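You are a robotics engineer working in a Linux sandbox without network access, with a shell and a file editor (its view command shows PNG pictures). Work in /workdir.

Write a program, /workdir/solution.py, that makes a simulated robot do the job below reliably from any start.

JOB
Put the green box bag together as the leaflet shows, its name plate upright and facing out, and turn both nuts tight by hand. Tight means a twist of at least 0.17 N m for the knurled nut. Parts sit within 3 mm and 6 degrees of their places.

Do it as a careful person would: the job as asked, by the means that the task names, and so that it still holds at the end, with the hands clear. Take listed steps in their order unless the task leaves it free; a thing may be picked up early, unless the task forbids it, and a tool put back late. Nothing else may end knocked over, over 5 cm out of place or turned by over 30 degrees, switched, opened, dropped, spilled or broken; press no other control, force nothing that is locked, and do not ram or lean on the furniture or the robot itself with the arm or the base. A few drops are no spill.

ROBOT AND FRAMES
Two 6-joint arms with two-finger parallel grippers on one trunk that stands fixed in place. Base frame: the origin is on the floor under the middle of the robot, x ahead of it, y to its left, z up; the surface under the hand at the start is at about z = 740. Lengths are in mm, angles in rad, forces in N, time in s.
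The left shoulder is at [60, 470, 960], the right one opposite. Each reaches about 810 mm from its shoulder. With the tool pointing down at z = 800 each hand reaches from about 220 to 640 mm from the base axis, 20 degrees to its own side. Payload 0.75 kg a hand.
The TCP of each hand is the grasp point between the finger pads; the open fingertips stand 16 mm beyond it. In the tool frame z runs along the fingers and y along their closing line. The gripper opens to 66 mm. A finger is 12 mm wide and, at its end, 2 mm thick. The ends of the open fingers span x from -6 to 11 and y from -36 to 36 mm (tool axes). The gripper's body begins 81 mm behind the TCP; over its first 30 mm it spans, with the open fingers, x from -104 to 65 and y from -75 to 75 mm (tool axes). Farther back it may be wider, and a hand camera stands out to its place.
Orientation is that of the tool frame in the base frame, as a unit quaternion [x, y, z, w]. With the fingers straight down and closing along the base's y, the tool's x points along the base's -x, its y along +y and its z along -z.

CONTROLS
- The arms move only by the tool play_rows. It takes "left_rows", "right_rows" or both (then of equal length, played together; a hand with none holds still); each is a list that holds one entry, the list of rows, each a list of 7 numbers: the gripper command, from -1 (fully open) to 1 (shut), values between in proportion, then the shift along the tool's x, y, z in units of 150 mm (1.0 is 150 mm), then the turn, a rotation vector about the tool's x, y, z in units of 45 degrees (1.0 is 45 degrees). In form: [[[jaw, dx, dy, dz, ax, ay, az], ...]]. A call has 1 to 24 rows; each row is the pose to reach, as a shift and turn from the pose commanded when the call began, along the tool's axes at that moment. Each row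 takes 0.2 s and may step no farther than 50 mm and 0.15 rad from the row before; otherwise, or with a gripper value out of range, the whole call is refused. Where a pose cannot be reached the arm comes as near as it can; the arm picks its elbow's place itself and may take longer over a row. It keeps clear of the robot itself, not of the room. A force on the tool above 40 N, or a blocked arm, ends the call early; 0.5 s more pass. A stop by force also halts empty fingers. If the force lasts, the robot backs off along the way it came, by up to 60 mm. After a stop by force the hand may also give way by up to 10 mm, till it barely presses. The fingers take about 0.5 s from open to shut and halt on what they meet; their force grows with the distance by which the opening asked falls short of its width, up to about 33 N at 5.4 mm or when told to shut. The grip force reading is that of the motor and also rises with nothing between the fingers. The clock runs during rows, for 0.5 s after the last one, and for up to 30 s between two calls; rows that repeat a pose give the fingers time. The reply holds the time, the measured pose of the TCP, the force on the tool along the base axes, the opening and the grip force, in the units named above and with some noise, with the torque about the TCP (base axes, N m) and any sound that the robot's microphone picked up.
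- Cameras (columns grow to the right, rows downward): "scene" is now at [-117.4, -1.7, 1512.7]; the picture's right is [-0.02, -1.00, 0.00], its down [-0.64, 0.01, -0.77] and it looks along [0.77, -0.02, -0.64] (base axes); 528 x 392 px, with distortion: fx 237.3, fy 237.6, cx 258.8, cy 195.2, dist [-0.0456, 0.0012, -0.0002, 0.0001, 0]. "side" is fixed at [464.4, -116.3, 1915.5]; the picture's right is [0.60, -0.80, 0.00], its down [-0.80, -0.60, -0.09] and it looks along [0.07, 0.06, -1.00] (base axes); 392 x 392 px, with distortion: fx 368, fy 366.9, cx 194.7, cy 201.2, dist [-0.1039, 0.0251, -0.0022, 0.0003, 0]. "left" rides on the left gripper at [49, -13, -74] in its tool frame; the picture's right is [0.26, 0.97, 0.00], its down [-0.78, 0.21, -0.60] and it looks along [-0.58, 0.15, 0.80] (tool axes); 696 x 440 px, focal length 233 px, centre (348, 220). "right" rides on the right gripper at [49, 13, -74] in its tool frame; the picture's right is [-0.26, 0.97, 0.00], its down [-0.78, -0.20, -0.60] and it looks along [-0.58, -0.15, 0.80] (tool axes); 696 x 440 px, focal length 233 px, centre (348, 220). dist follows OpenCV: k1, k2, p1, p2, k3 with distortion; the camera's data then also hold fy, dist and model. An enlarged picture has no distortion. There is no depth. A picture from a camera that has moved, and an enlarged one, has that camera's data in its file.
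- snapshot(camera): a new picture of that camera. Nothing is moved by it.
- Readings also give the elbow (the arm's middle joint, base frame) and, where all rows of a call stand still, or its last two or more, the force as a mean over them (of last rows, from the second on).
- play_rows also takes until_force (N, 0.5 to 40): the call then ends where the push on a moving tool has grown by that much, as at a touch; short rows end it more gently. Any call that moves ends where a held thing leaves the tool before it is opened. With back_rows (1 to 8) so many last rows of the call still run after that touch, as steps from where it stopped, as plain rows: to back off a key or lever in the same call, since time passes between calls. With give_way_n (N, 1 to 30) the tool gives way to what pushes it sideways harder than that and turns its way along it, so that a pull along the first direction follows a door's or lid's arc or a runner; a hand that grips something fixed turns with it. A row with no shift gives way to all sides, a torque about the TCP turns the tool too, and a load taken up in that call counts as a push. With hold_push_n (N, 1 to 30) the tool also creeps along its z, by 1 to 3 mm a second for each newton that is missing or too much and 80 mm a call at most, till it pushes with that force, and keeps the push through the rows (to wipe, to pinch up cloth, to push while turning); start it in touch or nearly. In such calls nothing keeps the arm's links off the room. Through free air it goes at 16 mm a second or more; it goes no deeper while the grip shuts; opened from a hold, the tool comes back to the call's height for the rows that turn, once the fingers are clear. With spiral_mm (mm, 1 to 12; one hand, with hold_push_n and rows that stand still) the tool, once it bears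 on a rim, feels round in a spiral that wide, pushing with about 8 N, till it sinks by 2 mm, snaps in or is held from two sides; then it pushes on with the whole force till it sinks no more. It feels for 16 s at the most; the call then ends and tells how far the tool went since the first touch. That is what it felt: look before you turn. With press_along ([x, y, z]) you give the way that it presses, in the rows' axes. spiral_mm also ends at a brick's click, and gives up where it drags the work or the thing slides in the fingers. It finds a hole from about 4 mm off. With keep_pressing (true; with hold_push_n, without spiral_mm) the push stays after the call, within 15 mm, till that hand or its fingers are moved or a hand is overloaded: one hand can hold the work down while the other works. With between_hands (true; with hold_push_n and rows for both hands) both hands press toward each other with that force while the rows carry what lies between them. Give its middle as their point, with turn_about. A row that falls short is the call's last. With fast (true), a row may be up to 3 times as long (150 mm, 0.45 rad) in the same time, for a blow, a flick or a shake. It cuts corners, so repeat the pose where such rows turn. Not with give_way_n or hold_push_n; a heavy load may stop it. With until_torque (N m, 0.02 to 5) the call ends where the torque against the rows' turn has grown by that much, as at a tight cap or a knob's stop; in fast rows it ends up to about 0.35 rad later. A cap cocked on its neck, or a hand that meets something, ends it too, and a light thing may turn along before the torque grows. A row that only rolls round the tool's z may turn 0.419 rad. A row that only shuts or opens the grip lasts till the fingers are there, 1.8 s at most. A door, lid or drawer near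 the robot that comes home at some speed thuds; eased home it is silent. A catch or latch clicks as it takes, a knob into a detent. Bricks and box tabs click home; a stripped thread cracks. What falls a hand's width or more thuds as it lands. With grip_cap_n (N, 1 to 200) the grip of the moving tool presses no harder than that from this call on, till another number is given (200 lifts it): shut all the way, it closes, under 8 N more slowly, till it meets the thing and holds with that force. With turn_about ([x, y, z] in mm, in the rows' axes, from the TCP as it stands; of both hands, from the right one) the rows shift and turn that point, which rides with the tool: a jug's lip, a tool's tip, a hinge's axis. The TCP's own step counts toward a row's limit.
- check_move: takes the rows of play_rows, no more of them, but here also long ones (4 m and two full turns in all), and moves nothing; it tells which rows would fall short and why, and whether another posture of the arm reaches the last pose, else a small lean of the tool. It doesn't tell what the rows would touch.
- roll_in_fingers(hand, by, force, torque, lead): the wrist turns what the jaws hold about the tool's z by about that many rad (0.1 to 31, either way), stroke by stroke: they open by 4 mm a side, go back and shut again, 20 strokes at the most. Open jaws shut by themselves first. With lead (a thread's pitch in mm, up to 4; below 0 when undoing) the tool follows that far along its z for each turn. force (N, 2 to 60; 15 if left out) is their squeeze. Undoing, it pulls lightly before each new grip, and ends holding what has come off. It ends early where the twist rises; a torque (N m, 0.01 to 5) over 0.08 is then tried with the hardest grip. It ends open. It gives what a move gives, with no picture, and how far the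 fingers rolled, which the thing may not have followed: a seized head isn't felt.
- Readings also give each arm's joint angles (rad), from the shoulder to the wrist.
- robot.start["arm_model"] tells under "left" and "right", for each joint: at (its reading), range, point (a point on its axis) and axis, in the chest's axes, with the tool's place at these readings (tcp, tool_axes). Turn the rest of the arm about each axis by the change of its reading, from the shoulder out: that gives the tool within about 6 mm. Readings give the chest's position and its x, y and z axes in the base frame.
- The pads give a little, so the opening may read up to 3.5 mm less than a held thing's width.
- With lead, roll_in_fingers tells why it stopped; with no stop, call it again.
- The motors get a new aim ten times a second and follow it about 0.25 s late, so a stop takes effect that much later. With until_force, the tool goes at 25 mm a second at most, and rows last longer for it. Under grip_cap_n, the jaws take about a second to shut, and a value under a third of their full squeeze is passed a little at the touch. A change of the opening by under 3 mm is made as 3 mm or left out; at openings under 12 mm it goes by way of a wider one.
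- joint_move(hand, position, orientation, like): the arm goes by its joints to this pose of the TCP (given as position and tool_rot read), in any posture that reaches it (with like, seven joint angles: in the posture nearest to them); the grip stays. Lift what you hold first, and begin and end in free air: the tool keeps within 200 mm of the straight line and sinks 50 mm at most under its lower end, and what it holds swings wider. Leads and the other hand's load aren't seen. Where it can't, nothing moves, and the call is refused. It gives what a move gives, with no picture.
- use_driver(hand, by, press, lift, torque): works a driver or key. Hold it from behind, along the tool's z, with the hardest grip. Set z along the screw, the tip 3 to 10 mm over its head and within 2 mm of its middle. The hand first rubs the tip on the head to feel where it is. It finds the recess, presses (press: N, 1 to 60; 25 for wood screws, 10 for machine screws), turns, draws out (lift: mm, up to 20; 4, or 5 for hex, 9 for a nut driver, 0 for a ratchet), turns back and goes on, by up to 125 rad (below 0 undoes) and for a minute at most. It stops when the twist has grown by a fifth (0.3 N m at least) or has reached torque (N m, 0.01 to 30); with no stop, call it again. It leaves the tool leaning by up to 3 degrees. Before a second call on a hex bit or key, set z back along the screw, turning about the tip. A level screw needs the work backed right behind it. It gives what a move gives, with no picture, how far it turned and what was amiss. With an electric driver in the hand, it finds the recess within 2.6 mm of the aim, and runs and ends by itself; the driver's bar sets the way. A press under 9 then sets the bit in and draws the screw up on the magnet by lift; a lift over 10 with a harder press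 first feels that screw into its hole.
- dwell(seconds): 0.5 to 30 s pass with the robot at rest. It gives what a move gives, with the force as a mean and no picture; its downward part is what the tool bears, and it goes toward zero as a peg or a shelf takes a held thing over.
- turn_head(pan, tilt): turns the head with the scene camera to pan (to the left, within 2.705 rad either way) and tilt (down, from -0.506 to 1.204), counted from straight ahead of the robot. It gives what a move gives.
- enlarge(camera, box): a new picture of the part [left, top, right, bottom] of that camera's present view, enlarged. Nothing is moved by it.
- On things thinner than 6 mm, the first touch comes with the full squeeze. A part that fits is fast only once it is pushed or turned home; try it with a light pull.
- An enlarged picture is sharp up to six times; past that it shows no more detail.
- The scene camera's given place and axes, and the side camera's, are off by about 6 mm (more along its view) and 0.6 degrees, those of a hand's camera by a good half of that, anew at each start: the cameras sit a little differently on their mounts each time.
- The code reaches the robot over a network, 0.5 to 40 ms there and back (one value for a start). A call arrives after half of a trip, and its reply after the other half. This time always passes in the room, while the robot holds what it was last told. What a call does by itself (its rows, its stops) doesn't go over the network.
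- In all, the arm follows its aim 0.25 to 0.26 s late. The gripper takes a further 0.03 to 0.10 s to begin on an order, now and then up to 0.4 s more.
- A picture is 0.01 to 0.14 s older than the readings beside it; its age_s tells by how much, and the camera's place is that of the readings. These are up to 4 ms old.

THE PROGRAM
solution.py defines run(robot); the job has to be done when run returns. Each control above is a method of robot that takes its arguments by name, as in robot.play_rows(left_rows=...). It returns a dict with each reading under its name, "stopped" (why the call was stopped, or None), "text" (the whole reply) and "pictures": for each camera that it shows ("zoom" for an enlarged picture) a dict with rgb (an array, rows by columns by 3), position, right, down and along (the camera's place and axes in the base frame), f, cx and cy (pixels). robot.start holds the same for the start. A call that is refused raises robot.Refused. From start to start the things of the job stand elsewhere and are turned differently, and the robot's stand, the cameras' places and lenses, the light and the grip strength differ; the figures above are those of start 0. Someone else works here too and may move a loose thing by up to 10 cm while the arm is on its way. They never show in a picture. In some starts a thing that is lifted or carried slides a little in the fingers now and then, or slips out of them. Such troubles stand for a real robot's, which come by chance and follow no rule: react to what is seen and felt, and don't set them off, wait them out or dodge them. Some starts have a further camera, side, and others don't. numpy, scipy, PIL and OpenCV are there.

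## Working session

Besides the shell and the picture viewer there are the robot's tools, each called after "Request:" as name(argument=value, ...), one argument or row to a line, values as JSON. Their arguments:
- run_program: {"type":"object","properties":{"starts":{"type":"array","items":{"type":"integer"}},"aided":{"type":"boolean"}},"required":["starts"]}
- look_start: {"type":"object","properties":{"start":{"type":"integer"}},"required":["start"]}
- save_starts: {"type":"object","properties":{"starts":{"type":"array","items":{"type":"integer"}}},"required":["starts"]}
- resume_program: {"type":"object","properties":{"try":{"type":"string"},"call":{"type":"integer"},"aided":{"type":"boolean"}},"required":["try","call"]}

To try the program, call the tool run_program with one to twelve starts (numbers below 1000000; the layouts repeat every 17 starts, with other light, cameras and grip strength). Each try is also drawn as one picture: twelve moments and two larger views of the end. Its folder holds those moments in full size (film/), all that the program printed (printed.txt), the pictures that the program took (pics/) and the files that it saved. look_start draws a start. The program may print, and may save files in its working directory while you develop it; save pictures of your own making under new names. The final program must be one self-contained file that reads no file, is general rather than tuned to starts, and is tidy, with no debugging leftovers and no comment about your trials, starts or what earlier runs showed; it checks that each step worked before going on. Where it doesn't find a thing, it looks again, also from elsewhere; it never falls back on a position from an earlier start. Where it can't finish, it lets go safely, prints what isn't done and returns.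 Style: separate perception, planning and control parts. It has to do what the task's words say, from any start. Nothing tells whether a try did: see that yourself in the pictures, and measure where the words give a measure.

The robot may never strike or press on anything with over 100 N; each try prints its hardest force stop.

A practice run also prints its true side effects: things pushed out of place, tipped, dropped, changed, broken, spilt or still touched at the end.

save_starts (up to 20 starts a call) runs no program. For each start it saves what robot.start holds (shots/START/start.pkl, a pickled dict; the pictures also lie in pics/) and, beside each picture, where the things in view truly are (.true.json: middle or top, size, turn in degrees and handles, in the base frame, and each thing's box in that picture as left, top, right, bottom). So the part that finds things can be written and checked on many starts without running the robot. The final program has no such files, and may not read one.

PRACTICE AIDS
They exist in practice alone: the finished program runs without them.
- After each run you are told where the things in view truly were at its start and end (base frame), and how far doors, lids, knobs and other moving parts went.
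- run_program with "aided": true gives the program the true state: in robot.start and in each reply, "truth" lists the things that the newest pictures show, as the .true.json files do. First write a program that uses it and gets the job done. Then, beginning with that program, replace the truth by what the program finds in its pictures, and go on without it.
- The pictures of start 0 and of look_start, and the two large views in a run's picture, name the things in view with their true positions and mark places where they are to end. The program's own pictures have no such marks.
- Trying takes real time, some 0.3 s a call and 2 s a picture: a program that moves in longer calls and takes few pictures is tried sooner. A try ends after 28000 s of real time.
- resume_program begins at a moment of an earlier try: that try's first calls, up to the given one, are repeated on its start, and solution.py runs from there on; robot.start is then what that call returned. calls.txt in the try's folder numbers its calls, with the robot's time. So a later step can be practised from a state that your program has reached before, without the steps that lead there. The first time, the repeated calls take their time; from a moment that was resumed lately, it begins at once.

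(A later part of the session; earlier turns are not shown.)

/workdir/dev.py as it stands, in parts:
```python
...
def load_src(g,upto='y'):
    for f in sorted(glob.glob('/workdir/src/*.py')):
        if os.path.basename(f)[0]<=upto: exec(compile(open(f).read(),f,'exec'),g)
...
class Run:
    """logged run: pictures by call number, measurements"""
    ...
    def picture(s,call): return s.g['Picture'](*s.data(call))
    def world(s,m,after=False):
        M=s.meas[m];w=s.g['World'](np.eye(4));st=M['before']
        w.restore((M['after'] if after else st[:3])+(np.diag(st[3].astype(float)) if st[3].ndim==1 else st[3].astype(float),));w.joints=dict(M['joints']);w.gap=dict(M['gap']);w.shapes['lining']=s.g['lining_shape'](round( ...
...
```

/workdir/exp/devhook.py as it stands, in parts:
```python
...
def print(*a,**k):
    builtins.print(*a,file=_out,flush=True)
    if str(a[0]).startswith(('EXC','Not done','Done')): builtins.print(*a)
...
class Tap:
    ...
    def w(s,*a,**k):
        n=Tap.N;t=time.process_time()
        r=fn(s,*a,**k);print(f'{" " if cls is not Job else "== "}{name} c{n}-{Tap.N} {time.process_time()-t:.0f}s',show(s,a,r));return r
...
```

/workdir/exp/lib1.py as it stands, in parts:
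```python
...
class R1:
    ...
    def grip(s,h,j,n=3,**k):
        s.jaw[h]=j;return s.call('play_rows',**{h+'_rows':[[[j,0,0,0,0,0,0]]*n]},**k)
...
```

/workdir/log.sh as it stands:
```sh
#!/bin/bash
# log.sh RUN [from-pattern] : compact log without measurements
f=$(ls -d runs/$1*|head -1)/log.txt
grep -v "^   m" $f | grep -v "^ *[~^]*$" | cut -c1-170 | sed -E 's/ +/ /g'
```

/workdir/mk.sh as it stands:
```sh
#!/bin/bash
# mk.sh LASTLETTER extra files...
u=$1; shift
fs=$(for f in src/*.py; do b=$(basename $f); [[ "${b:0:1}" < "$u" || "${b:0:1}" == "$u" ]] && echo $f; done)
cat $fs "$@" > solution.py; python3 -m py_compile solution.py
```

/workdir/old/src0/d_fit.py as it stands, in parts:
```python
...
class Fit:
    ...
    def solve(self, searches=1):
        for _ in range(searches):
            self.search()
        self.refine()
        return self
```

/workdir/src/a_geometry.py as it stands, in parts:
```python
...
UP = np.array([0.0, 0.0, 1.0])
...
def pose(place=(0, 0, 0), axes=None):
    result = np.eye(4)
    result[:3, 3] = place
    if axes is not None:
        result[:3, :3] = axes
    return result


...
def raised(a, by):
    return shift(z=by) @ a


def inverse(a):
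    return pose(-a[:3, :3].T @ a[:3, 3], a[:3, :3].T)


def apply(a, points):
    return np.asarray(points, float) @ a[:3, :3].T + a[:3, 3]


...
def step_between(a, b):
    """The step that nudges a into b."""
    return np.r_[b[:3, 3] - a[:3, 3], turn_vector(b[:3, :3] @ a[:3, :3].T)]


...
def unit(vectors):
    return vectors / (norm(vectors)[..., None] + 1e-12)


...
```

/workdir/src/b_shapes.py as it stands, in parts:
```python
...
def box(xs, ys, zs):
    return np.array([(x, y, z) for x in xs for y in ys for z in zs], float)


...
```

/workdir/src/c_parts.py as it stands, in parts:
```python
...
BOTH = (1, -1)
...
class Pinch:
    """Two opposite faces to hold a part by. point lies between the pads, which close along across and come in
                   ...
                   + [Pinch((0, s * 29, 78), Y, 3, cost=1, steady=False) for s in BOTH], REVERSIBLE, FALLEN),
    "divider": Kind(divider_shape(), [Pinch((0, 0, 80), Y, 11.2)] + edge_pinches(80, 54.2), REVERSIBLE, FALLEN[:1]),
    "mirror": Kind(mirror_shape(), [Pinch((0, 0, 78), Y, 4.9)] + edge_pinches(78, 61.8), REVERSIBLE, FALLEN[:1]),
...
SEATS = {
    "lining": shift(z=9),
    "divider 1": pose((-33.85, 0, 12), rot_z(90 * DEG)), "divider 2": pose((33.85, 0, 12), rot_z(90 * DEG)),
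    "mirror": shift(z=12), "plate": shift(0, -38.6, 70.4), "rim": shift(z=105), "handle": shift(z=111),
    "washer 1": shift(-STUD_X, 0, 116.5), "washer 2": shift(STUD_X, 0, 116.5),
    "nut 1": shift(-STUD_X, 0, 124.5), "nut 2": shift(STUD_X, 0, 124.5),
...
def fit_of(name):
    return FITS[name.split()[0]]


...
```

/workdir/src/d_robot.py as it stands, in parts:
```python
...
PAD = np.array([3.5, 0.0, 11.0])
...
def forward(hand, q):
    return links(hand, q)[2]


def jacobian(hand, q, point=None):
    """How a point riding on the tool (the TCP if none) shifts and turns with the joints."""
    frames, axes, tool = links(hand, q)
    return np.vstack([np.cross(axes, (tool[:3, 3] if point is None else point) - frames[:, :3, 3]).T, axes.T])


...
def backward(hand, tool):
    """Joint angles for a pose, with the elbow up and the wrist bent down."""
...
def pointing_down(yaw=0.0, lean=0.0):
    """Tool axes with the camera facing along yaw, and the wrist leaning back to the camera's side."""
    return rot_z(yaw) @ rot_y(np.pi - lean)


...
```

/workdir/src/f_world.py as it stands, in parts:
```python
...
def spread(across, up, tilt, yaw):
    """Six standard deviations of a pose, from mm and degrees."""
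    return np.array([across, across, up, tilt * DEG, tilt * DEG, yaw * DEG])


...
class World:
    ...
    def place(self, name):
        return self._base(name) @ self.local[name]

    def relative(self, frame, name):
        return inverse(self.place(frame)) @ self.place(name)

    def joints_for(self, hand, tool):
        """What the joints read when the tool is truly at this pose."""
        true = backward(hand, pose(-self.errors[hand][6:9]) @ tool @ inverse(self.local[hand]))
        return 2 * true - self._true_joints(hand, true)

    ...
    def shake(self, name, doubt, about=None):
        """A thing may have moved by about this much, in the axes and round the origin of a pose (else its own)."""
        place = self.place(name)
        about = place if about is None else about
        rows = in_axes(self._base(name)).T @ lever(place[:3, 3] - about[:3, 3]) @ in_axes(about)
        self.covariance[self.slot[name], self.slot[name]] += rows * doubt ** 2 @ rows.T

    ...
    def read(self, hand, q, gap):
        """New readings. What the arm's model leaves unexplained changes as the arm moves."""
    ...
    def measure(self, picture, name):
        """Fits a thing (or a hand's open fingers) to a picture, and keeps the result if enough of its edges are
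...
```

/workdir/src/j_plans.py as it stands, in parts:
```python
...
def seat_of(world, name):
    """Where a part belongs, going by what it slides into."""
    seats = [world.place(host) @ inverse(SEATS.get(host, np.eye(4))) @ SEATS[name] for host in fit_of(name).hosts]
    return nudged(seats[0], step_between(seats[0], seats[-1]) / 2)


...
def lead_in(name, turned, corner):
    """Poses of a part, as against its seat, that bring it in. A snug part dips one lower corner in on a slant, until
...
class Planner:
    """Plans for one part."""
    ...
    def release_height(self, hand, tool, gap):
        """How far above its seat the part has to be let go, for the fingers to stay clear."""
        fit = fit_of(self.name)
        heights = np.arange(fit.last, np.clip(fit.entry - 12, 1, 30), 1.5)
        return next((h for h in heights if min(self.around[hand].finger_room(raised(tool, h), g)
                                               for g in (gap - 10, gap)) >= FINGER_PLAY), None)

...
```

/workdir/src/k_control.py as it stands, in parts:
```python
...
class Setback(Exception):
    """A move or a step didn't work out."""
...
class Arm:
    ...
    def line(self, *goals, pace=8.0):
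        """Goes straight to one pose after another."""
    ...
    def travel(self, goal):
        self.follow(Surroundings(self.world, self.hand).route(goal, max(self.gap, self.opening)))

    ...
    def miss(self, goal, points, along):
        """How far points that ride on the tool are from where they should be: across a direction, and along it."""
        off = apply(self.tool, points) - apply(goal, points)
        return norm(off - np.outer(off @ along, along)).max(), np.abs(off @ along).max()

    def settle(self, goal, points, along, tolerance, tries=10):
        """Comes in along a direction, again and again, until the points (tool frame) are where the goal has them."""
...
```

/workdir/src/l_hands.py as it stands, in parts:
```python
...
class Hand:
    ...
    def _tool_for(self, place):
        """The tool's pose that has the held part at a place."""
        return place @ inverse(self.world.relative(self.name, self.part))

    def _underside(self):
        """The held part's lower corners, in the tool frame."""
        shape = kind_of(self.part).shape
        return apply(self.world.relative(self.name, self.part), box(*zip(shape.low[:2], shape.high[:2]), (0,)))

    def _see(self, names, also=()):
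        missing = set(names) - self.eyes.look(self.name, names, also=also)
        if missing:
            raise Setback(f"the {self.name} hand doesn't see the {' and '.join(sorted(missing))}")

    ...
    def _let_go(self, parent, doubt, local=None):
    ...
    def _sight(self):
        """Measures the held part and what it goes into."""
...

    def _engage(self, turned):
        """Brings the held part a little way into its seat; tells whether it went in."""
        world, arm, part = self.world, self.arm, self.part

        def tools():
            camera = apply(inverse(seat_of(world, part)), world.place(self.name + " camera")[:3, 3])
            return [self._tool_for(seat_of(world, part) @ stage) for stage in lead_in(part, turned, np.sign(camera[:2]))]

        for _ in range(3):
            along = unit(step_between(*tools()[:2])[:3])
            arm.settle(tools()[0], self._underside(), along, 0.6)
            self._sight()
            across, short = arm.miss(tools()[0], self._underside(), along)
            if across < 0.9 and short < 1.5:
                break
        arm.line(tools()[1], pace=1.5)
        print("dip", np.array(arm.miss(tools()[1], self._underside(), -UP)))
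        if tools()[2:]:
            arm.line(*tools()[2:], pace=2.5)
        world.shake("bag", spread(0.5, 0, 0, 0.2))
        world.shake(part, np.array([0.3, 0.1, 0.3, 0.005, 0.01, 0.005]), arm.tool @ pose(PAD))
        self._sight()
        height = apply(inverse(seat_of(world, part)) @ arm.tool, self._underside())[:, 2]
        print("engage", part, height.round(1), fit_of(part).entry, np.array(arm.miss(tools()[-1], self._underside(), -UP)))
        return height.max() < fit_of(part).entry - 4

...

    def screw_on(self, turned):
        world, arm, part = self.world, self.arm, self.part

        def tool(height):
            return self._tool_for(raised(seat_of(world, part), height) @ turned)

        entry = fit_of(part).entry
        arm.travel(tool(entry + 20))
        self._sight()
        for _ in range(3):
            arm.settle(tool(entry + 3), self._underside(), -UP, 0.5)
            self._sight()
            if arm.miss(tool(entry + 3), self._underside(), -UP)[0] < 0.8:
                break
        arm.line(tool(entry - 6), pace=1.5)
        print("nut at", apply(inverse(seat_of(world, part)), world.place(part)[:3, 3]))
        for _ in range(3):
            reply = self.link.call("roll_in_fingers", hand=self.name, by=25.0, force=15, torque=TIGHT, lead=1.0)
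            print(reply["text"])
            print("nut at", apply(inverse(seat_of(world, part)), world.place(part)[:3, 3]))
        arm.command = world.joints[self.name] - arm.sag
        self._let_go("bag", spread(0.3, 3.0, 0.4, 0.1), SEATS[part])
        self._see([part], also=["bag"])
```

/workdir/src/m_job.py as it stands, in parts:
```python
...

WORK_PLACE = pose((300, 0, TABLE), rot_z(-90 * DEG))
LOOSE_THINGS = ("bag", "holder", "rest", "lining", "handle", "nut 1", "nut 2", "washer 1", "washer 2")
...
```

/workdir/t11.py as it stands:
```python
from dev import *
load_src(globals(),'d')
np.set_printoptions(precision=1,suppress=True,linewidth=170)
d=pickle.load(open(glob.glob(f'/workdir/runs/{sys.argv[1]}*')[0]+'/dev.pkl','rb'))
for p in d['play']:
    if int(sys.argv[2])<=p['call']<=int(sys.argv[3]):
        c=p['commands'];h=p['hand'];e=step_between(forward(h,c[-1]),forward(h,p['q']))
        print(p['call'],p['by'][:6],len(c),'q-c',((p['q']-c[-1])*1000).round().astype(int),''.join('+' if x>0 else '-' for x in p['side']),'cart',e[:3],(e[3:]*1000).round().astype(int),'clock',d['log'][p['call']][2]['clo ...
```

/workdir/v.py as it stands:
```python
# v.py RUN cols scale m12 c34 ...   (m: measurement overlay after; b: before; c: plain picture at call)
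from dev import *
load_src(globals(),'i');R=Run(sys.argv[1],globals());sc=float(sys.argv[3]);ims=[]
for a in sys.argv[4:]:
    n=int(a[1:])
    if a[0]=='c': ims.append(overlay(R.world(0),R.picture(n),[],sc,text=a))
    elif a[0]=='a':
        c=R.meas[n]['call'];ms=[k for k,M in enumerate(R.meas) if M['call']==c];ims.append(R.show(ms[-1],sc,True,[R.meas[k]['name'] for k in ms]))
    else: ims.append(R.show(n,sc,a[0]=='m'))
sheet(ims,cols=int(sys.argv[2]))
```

Request:
run_program(
  starts=[3],
)

```text
start 3: the program ran to its end; ended at 340 s after 177 calls; force stops 0; side effects: bag divider is still touched; picture: runs/016_start3/film.png
truly, at the start (base frame, mm): bag lining middle [599.0, 172.0, 788.0], turned 144.0 degrees; divider middle [393.0, 278.0, 791.0], turned -83.0 degrees; divider middle [401.0, 211.0, 791.0], turned -83.0 degrees; mirror panel middle [410.0, 140.0, 790.0], turned -83.0 degrees; name plate middle [419.0, 72.0, 762.0], turned -83.0 degrees; bag rim middle [416.0, -352.0, 757.0], turned -104.0 degrees; bag handle middle [563.0, -286.0, 776.0], turned -86.0 degrees; leather washer middle [622.0, -232.0, 744.0], turned 41.0 degrees; leather washer middle [319.0, -195.0, 744.0], turned 73.0 degrees; knurled nut middle [263.0, -13.0, 751.0], turned 49.0 degrees; knurled nut middle [317.0, 200.0, 751.0], turned 123.0 degrees; box bag middle [466.0, -100.0, 807.0], turned -90.0 degrees; panel holder middle [406.0, 177.0, 752.0], turned -83.0 degrees; rim rest middle [416.0, -352.0, 747.0], turned -104.0 degrees
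truly, at the end (base frame, mm): bag lining middle [320.0, -1.0, 797.0], turned 90.0 degrees; divider middle [320.0, 33.0, 798.0], turned 0.0 degrees; divider middle [306.0, -57.0, 863.0], turned 129.0 degrees; mirror panel middle [410.0, 140.0, 790.0], turned -82.0 degrees; name plate middle [419.0, 72.0, 762.0], turned -82.0 degrees; bag rim middle [416.0, -352.0, 757.0], turned -104.0 degrees; bag handle middle [563.0, -286.0, 776.0], turned -86.0 degrees; leather washer middle [622.0, -232.0, 744.0], turned 41.0 degrees; leather washer middle [319.0, -195.0, 744.0], turned 73.0 degrees; knurled nut middle [331.0, -286.0, 751.0], turned -10.0 degrees; knurled nut middle [317.0, 200.0, 751.0], turned 123.0 degrees; box bag middle [316.0, -1.0, 807.0], turned -90.0 degrees; panel holder middle [405.0, 177.0, 752.0], turned -82.0 degrees; rim rest middle [416.0, -352.0, 747.0], turned -104.0 degrees
EXC Setback("the left hand doesn't see the divider 2") ['run:1862', 'run:1811', 'run:1807', 'fit:1793', 'insert:1697', '_see:1567']
```

```bash
cd /workdir && ./log.sh 016 | sed -n '/bring_bag/,$p' | cut -c1-130; sed -n "/('divider 1',)/,\$p" runs/016_start3/log.txt | grep "^   m" | cut -c4-75
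```

```text
== bring_bag c31-76 5s () t=143 clock 147.2 
 settle c81-83 0s True miss [0.8 1.05] sag [-1. 24. 5. -3. 4. 0.]
 settle c84-85 0s True miss [0.55 0.08] sag [-1. 23. 8. -2. -0. -1.]
 take c76-89 1s lining left lean 15 gap 50.3 off [-0.43 -0.62 2.58 0.68 -0.38 0.08]
 settle c92-95 0s True miss [0.5 0.53] sag [-0. 23. 4. -2. 5. 0.]
dip [1.19 3.48]
engage lining [72.6 73.6 73.8 74.8] 96 [1.83 3.36]
release lining 19.0 [0.41 1.04]
 insert c89-106 2s 
== fit c76-108 3s ('lining',) t=207 clock 206.4 [-0.19 -0.33 -1.38 -0.05 -0.01 -0.04]
 settle c113-115 0s True miss [0.62 0.86] sag [ 0. 17. 3. -4. 2. -2.]
 take c108-120 0s divider 1 left lean 0 gap 10.5 off [ 1.05 1.12 -1.1 -0.65 0.46 -0.02]
 settle c123-127 0s True miss [0.65 0.47] sag [-0. 20. 6. -0. 2. -3.]
dip [2.21 0.89]
engage divider 1 [76. 76. 76.6 76.6] 93 [0.86 1.48]
release divider 1 0.0 [1.58 3.26]
 insert c120-138 2s 
== fit c108-140 3s ('divider 1',) t=280 clock 268.0 [-0.03 -0.01 -1.43 0.03 0.15 -0.05]
 settle c145-148 0s True miss [0.63 1.1 ] sag [-0. 18. 4. -1. 3. 0.]
 take c140-153 0s divider 2 left lean 0 gap 10.5 off [-0.2 -0.58 -1.11 0.62 0.04 -0.01]
 settle c156-166 0s True miss [0.86 0.04] sag [ 0. 23. 11. -5. -2. -2.]
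dip [2.25 7.56]
engage divider 2 [87.1 87.2 83.9 84. ] 93 [5.11 9.65]
release divider 2 0.0 [11.81 14.28]
EXC Setback("the left hand doesn't see the divider 2") ['run:1862', 'run:1811', 'run:1807', 'fit:1793', 'insert:1697', '_see:1567'
m118 c144 left f679 divider 2 0.92 0.4 -0.5 -0.6 0.0 -0.1 0.7
m119 c149 left f613 divider 2 0.92 0.5 0.1 -0.2 0.0 -0.1 0.0
m120 c153 left f470 divider 2 0.84 -0.4 -0.6 0.4 -0.6 0.3 0.0
m121 c155 scene f1401 bag 0.96 0.2 -0.1 0.1 0.0 -0.0 0.0
m122 c155 scene f1401 lining 0.97 0.2 0.0 -0.1 -0.0 0.0 0.1
m123 c155 scene f1401 divider 2 0.81 0.0 0.5 -0.0 0.1 -0.0 -0.1
m124 c156 left f426 bag 0.88 0.9 1.6 0.6 0.2 -0.2 -0.1
m125 c156 left f426 lining 0.92 0.2 0.3 0.1 0.2 0.0 -0.0
m126 c156 left f426 divider 2 0.88 -0.2 -0.2 0.1 -0.1 0.1 -0.0
m127 c167 scene f1401 bag 0.96 0.0 -0.0 0.0 0.0 -0.0 0.0
m128 c167 scene f1401 lining 0.97 0.1 0.0 -0.1 -0.0 0.0 0.0
m129 c167 scene f1401 divider 2 0.91 -0.7 0.3 0.8 0.1 -0.1 0.1
m130 c168 left f426 bag 0.86 0.0 1.1 -0.4 0.1 -0.0 -0.0
m131 c168 left f426 lining 0.96 0.1 0.6 0.0 0.3 -0.0 0.0
m132 c168 left f426 divider 2 0.90 0.0 0.0 -0.0 0.0 -0.0 -0.0
m133 c171 scene f1401 bag 0.99 0.1 -1.0 -0.2 0.0 0.0 0.1
m134 c171 scene f1401 lining 0.47 0.0 0.0 0.0 0.0 0.0 0.0
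m135 c171 scene f1401 divider 2 0.68 0.0 0.2 0.0 0.1 -0.0 0.1
m136 c171 scene f1401 divider 2 0.84 -5.7 0.3 0.8 0.1 3.4 0.8
m137 c172 left f408 bag 0.98 -0.7 1.2 -1.7 0.1 0.0 -0.0
m138 c172 left f408 lining 0.52 0.0 0.0 0.0 0.0 0.0 0.0
m139 c172 left f408 divider 2 0.86 1.1 0.2 0.2 0.2 0.0 -0.4
m140 c177 left f612 divider 2 0.02 0.0 0.0 0.0 0.0 0.0 0.0
m141 c177 left f612 bag 0.00 0.0 0.0 0.0 0.0 0.0 0.0
```

```bash
cd /workdir && python3 v.py 016 2 0.9 a129 a132 a136 a139; python3 t11.py 016 163 175
```

```text
163 settle 10 q-c [  6  39 -17  -7  17   8] --++-- cart [ -2.4   0.7 -17.4] [39 12  2] clock 314.7
164 settle 10 q-c [-1 29  5 -6  3  0] --++-- cart [  0.5   2.2 -18. ] [36 14  2] clock 317.2
165 settle 10 q-c [ 3 43 -4 -9  6  1] --++-- cart [ -0.3   1.3 -23.3] [44 14  0] clock 319.8
166 settle 10 q-c [ 2 31 20 -6 -8  3] --++-- cart [ -0.9   0.8 -23.1] [40 16  3] clock 322.3
169 follow 11 q-c [ 2 19 17  2 -8  4] --+--- cart [ -1.9   0.2 -15.4] [24 16  2] clock 325.6
170 follow 17 q-c [-2 30  0  3  2 -3] +-+--+ cart [ -0.1   1.4 -17.1] [28 17 -1] clock 329.5
173 follow 16 q-c [13 -8 -8  3  4 -3] -+++-- cart [-5.9 -5.5  7.2] [-13  -4 -16] clock 334.0
174 open_t 3 q-c [13 -3 -6  2 -2  5] -+++-- cart [-5.8 -5.3  3.3] [-11  -3  -7] clock 335.3
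175 follow 8 q-c [-2 37  8 -3  1 -1] +--+++ cart [ -0.5   4.7 -23. ] [41 18  0] clock 337.4
```

View /workdir/pics/m.png

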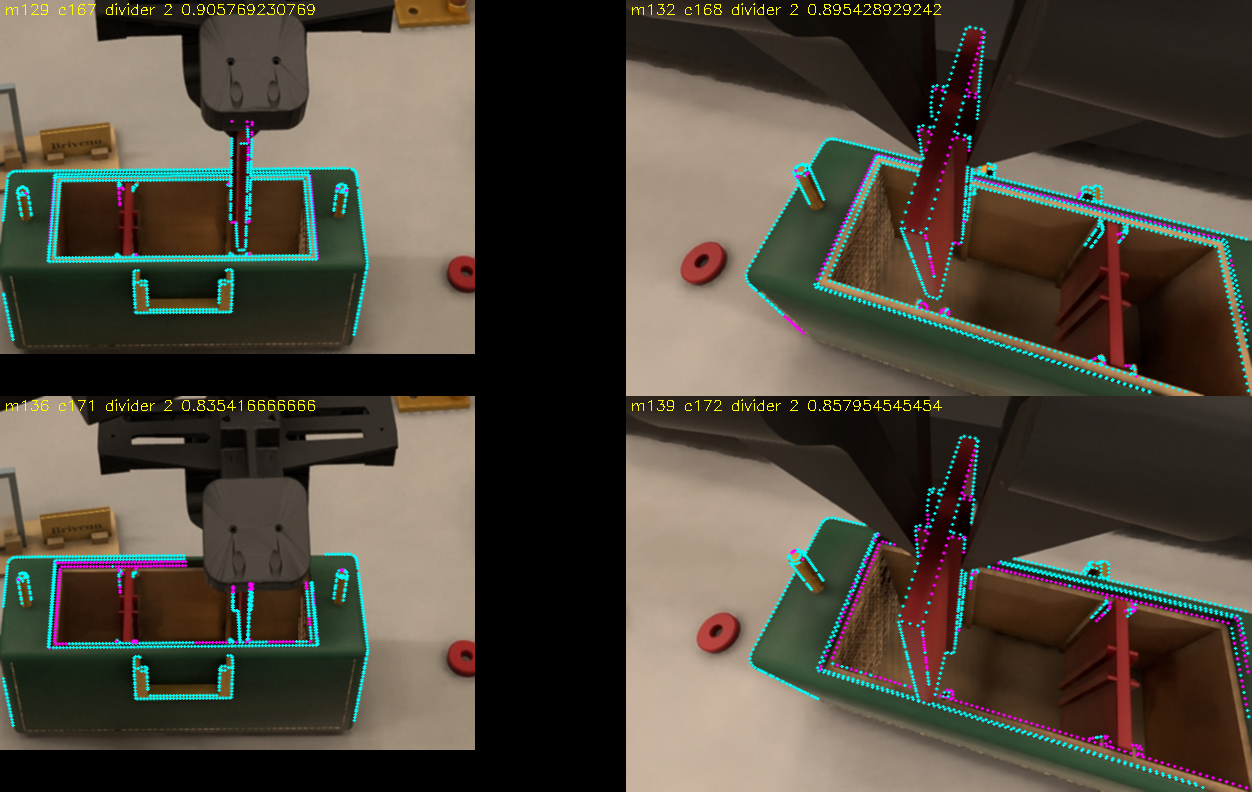

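```bash
cd /workdir && cat > t10.py <<'E'
# independent fits in one picture: pose of part vs host
from dev import *
load_src(globals(),'j');R=Run(sys.argv[1],globals());ims=[]
for m in map(int,sys.argv[2:]):
    M=R.meas[m];w=R.world(m,True);pic=R.picture(M['call']);n=M['name'];h=w.parent[n]
    hosts=fit_of(n).hosts
    def rel(): return step_between(np.eye(4),inverse(seat_of(w,n))@w.place(n))*[1,1,1,57.3,57.3,57.3]
    print(m,pic.camera,'ekf ',rel(),'lining in bag',step_between(SEATS['lining'],w.relative('bag','lining'))*[1,1,1,57.3,57.3,57.3])
    w.covariance*=1e-6
    for k in dict.fromkeys((*hosts,n)): w.shake(k,spread(1,1,.7,.7))
    sh=[w.measure(pic,k) for k in dict.fromkeys((*hosts,n))]
    print('     free',rel(),np.array(sh))
E
python3 t10.py 016 126 129 132;python3 t11.py 016 125 135
```

```text
126 left camera ekf  [ -3.96  -1.16 114.24   0.62   0.03 179.63] lining in bag [ 0.05 -1.51 -1.53 -0.74 -0.12 -0.11]
     free [ -2.7   -0.32 114.28   2.61  -0.18 179.52] [0.93 0.9 ]
129 scene camera ekf  [  -2.66   -0.76   99.77  -10.8    -0.55 -179.48] lining in bag [ 0.08 -1.53 -1.57 -0.78 -0.11 -0.09]
     free [  -2.92   -0.06  101.51  -10.47   -1.16 -179.64] [0.96 0.95]
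132 left camera ekf  [  -3.5    -0.7   100.19  -11.45   -0.55 -179.45] lining in bag [ 0.12 -1.34 -1.61 -0.65 -0.11 -0.09]
     free [  -3.29   -0.64   99.84  -13.47   -0.52 -179.5 ] [0.97 0.88]
125 settle 10 q-c [-4  7  1  0  6 -6] ++++-+ cart [ 1.   2.2 -3.6] [12  6 -2] clock 238.4
126 settle 10 q-c [-4  6  1  1  6 -8] ++++-+ cart [ 0.8  2.1 -3.4] [12  7 -3] clock 240.9
127 settle 10 q-c [-1  6  3 -5  2 -7] ++++-+ cart [ 0.9  2.  -3.6] [13  1 -7] clock 243.4
130 follow 10 q-c [-5  6 -2 -5  4 -5] ++++-+ cart [ 2.9  2.2 -2.5] [10  0 -1] clock 246.5
131 follow 17 q-c [ 3  5 16 -4 -3  3] -+-++- cart [-2.5  3.1 -7.1] [18  6  0] clock 250.5
134 follow 15 q-c [ 2  3 -4 -2  8  2] -+++-- cart [-0.8  0.3 -0.2] [ 6  2 -1] clock 254.7
135 open_t 3 q-c [ 2  3 -5 -2 11  0] -+++-- cart [-1.   0.5 -0.1] [ 9  3 -3] clock 256.8
```

```bash
cd /workdir && python3 - <<'E'
from dev import *
load_src(globals(),'d')
d=pickle.load(open('/workdir/runs/016_start3/dev.pkl','rb'))
for p in d['play']:
    if p['call'] in (127,130,166,169):
        c=p['commands'];h='left';print(p['call'],p['q'],(c[-1]-p['c0'])*1000,step_between(forward(h,p['c0']),forward(h,c[-1]))[:3],step_between(forward(h,p['q0']),forward(h,p['q']))[:3],forward(h,p['q'])[:3,3],forward(h,p['q'])[:3,2])
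q=p['q']
for z in(850,900,940):
  for xy in((300,34),(300,-34)):
    q=backward('left',pose((*xy,z),pointing_down()));J=jacobian('left',q);r=unit(np.array([xy[0]-60,xy[1]-470,0.]))
    print(z,xy,q[1:3],'down',np.linalg.solve(J,[0,0,-10,0,0,0])[[1,2,4]]*1000,'out',np.linalg.solve(J,[*(10*r),0,0,0])[[1,2,4]]*1000)
E
```

```text
127 [ 1.1   0.5   1.27 -0.11  1.35  1.13] [ 0.39 -0.15 -0.34 -1.62 -0.3   0.71] [ 0.18 -0.09  0.21] [ 0.26 -0.16 -0.  ] [304.87  38.76 935.69] [ 0.11  0.03 -0.99]
130 [ 1.1   0.5   1.3  -0.11  1.32  1.15] [  7.94   0.75  32.54   1.17 -30.18  11.1 ] [-4.9   0.13 -9.98] [-2.88  0.27 -8.88] [301.98  39.03 926.82] [ 0.11  0.03 -0.99]
166 [ 1.06  1.01  0.34  0.12  1.88 -2.02] [ -2.   -10.54   5.38   2.95  -0.43   0.4 ] [0.25 0.72 4.48] [-0.36  0.23  4.67] [312.21 -30.94 937.55] [-0.14  0.02 -0.99]
169 [ 1.06  1.    0.37  0.11  1.84 -2.04] [ -4.22   0.78  38.15 -14.56 -36.85 -12.57] [  5.64  -0.08 -11.79] [ 4.62 -0.73 -4.13] [316.83 -31.67 933.42] [-0.13  0.02 -0.99]
850 (300, 34) [0.62 1.36] down [ 14.21  10.65 -24.86] out [ 32.6 -59.   26.4]
850 (300, -34) [0.85 0.93] down [ 10.25  14.59 -24.84] out [ 47.67 -90.72  43.06]
900 (300, 34) [0.56 1.29] down [ 10.18  17.12 -27.3 ] out [ 35.3  -60.95  25.65]
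900 (300, -34) [0.81 0.83] down [  4.17  25.65 -29.82] out [  54.87 -102.4    47.53]
940 (300, 34) [0.52 1.21] down [  6.4   23.04 -29.44] out [ 37.9  -63.76  25.86]
940 (300, -34) [0.81 0.7 ] down [ -3.73  40.33 -36.6 ] out [  67.19 -125.22   58.03]
```

```bash
cd /workdir && sed -i 's/WORK_PLACE = pose((300, 0, TABLE)/WORK_PLACE = pose((264, 12, TABLE)/' src/m_job.py && python3 - <<'E'
s=open('src/l_hands.py').read()
a=s.index('    def _engage');b=s.index('    def screw_on')
s=s[:a]+'''    def _stages(self, turned, corner):
        seat = seat_of(self.world, self.part)
        return [self._tool_for(seat @ stage) for stage in lead_in(self.part, turned, corner)]

    def _steadiness(self, stages):
        """A stroke is steadiest when the shoulder keeps sinking and the elbow is well bent."""
        first, last = (self.world.joints_for(self.name, tool) for tool in stages[:2])
        return min(last[1] - first[1], 0.005) / 0.01 + 2 * min(first[2], 1.0)

    def _line_up(self, turned, corner):
        """Brings the held part to the start of its lead-in, by sight."""
        for _ in range(3):
            start, end = self._stages(turned, corner)[:2]
            along = unit(step_between(start, end)[:3])
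            self.arm.settle(start, self._underside(), along, 0.6)
            self._sight()
            across, short = self.arm.miss(self._stages(turned, corner)[0], self._underside(), along)
            if across < 0.9 and short < 1.6:
                break

    def _sinks_to(self, tool, pace, slack):
        self.arm.line(tool, pace=pace)
        left = apply(self.arm.tool, self._underside())[:, 2] - apply(tool, self._underside())[:, 2]
        print("sinks", self.part, left.mean().round(1), np.array(self.arm.miss(tool, self._underside(), -UP)))
        return left.mean() < slack

    def _after_touch(self):
        self.world.shake("bag", spread(0.8, 0, 0, 0.3))
        self.world.shake(self.part, np.array([0.3, 0.1, 0.3, 0.005, 0.015, 0.005]), self.arm.tool @ pose(PAD))

    def _engage(self, turned):
        """Brings the held part a little way into its seat; tells whether it went in."""
        corner = max(box(BOTH, BOTH, (0,))[:, :2], key=lambda one: self._steadiness(self._stages(turned, one)))
        self._line_up(turned, corner)
        stages = self._stages(turned, corner)[1:]
        went = all(self._sinks_to(tool, 1.5, 4.0) for tool in stages)
        self._after_touch()
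        if went:
            self._sight()
            height = apply(inverse(seat_of(self.world, self.part)) @ self.arm.tool, self._underside())[:, 2]
            print("engage", self.part, height.round(1), fit_of(self.part).entry)
            went = height.mean() < lead_in(self.part, turned, corner)[-1][2, 3] + 4.5
        return went

    def insert(self, turned):
        world, arm, part = self.world, self.arm, self.part

        def tool(height):
            return self._tool_for(raised(seat_of(world, part), height) @ turned)

        entry = fit_of(part).entry
        arm.travel(tool(entry + 20))
        for _ in range(5):
            self._sight()
            if self._engage(turned):
                last = Planner(world, part).release_height(self.name, tool(0), self.grip.parting)
                steps = np.arange(last, entry - 25, 22)[::-1] if last < entry - 25 else [last]
                if all(self._sinks_to(tool(height), 5, 6.0) for height in steps):
                    break
            self._after_touch()
            arm.line(tool(entry + 15))
        else:
            raise Setback(f"the {part} doesn't go in")
        self._let_go("bag", spread(0.5, 1.5, 0.4, 0.4), SEATS[part])
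        self._see([part], also=["bag"])

'''+s[b:]
open('src/l_hands.py','w').write(s)
s=open('src/c_parts.py').read()
s=s.replace("Pinch((0, 0, 80), Y, 11.2)","Pinch((0, 0, 80), Y, 12)")
open('src/c_parts.py','w').write(s)
E
./mk.sh m exp/devhook.py
```

```text
(no output)
```

Request:
run_program(
  starts=[3],
)

```text
start 3: the program ran to its end; ended at 459 s after 240 calls; force stops 0; side effects: none; picture: runs/017_start3/film.png
truly, at the start (base frame, mm): bag lining middle [599.0, 172.0, 788.0], turned 144.0 degrees; divider middle [393.0, 278.0, 791.0], turned -83.0 degrees; divider middle [401.0, 211.0, 791.0], turned -83.0 degrees; mirror panel middle [410.0, 140.0, 790.0], turned -83.0 degrees; name plate middle [419.0, 72.0, 762.0], turned -83.0 degrees; bag rim middle [416.0, -352.0, 757.0], turned -104.0 degrees; bag handle middle [563.0, -286.0, 776.0], turned -86.0 degrees; leather washer middle [622.0, -232.0, 744.0], turned 41.0 degrees; leather washer middle [319.0, -195.0, 744.0], turned 73.0 degrees; knurled nut middle [263.0, -13.0, 751.0], turned 49.0 degrees; knurled nut middle [317.0, 200.0, 751.0], turned 123.0 degrees; box bag middle [466.0, -100.0, 807.0], turned -90.0 degrees; panel holder middle [406.0, 177.0, 752.0], turned -83.0 degrees; rim rest middle [416.0, -352.0, 747.0], turned -104.0 degrees
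truly, at the end (base frame, mm): bag lining middle [271.0, -1.0, 797.0], turned 90.0 degrees; divider middle [271.0, 33.0, 798.0], turned 0.0 degrees; divider middle [271.0, -36.0, 798.0], turned 0.0 degrees; mirror panel middle [272.0, -2.0, 797.0], turned -90.0 degrees; name plate middle [419.0, 72.0, 762.0], turned -83.0 degrees; bag rim middle [416.0, -352.0, 757.0], turned -104.0 degrees; bag handle middle [563.0, -286.0, 776.0], turned -86.0 degrees; leather washer middle [622.0, -232.0, 744.0], turned 41.0 degrees; leather washer middle [319.0, -195.0, 744.0], turned 73.0 degrees; knurled nut middle [333.0, -286.0, 751.0], turned -10.0 degrees; knurled nut middle [317.0, 200.0, 751.0], turned 123.0 degrees; box bag middle [267.0, -1.0, 807.0], turned -90.0 degrees; panel holder middle [405.0, 177.0, 752.0], turned -83.0 degrees; rim rest middle [416.0, -352.0, 747.0], turned -104.0 degrees
EXC Setback("the left hand doesn't see the mirror") ['run:1881', 'run:1830', 'run:1826', 'fit:1812', 'insert:1716', '_see:1567']
```

```bash
cd /workdir && ls && wc -l src/* && cat mk.sh log.sh
```

```text
__pycache__
ba.py
bagcams.pkl
dev.py
exp
k0.py
log.sh
mk.sh
mont.py
old
pics
runs
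shots
solution.py
src
start0
t1.py
t10.py
t11.py
t2.py
t3.py
t4.py
t5.py
t6.py
t7.py
t8.py
t9.py
v.py
   87 src/a_geometry.py
  155 src/b_shapes.py
  192 src/c_parts.py
  101 src/d_robot.py
  148 src/e_edges.py
  217 src/f_world.py
  119 src/g_search.py
  102 src/h_eyes.py
   92 src/i_planning.py
  164 src/j_plans.py
  157 src/k_control.py
  206 src/l_hands.py
   90 src/m_job.py
 1830 total
#!/bin/bash
# mk.sh LASTLETTER extra files...
u=$1; shift
fs=$(for f in src/*.py; do b=$(basename $f); [[ "${b:0:1}" < "$u" || "${b:0:1}" == "$u" ]] && echo $f; done)
cat $fs "$@" > solution.py; python3 -m py_compile solution.py
#!/bin/bash
# log.sh RUN [from-pattern] : compact log without measurements
f=$(ls -d runs/$1*|head -1)/log.txt
grep -v "^   m" $f | grep -v "^ *[~^]*$" | cut -c1-170 | sed -E 's/ +/ /g'
```

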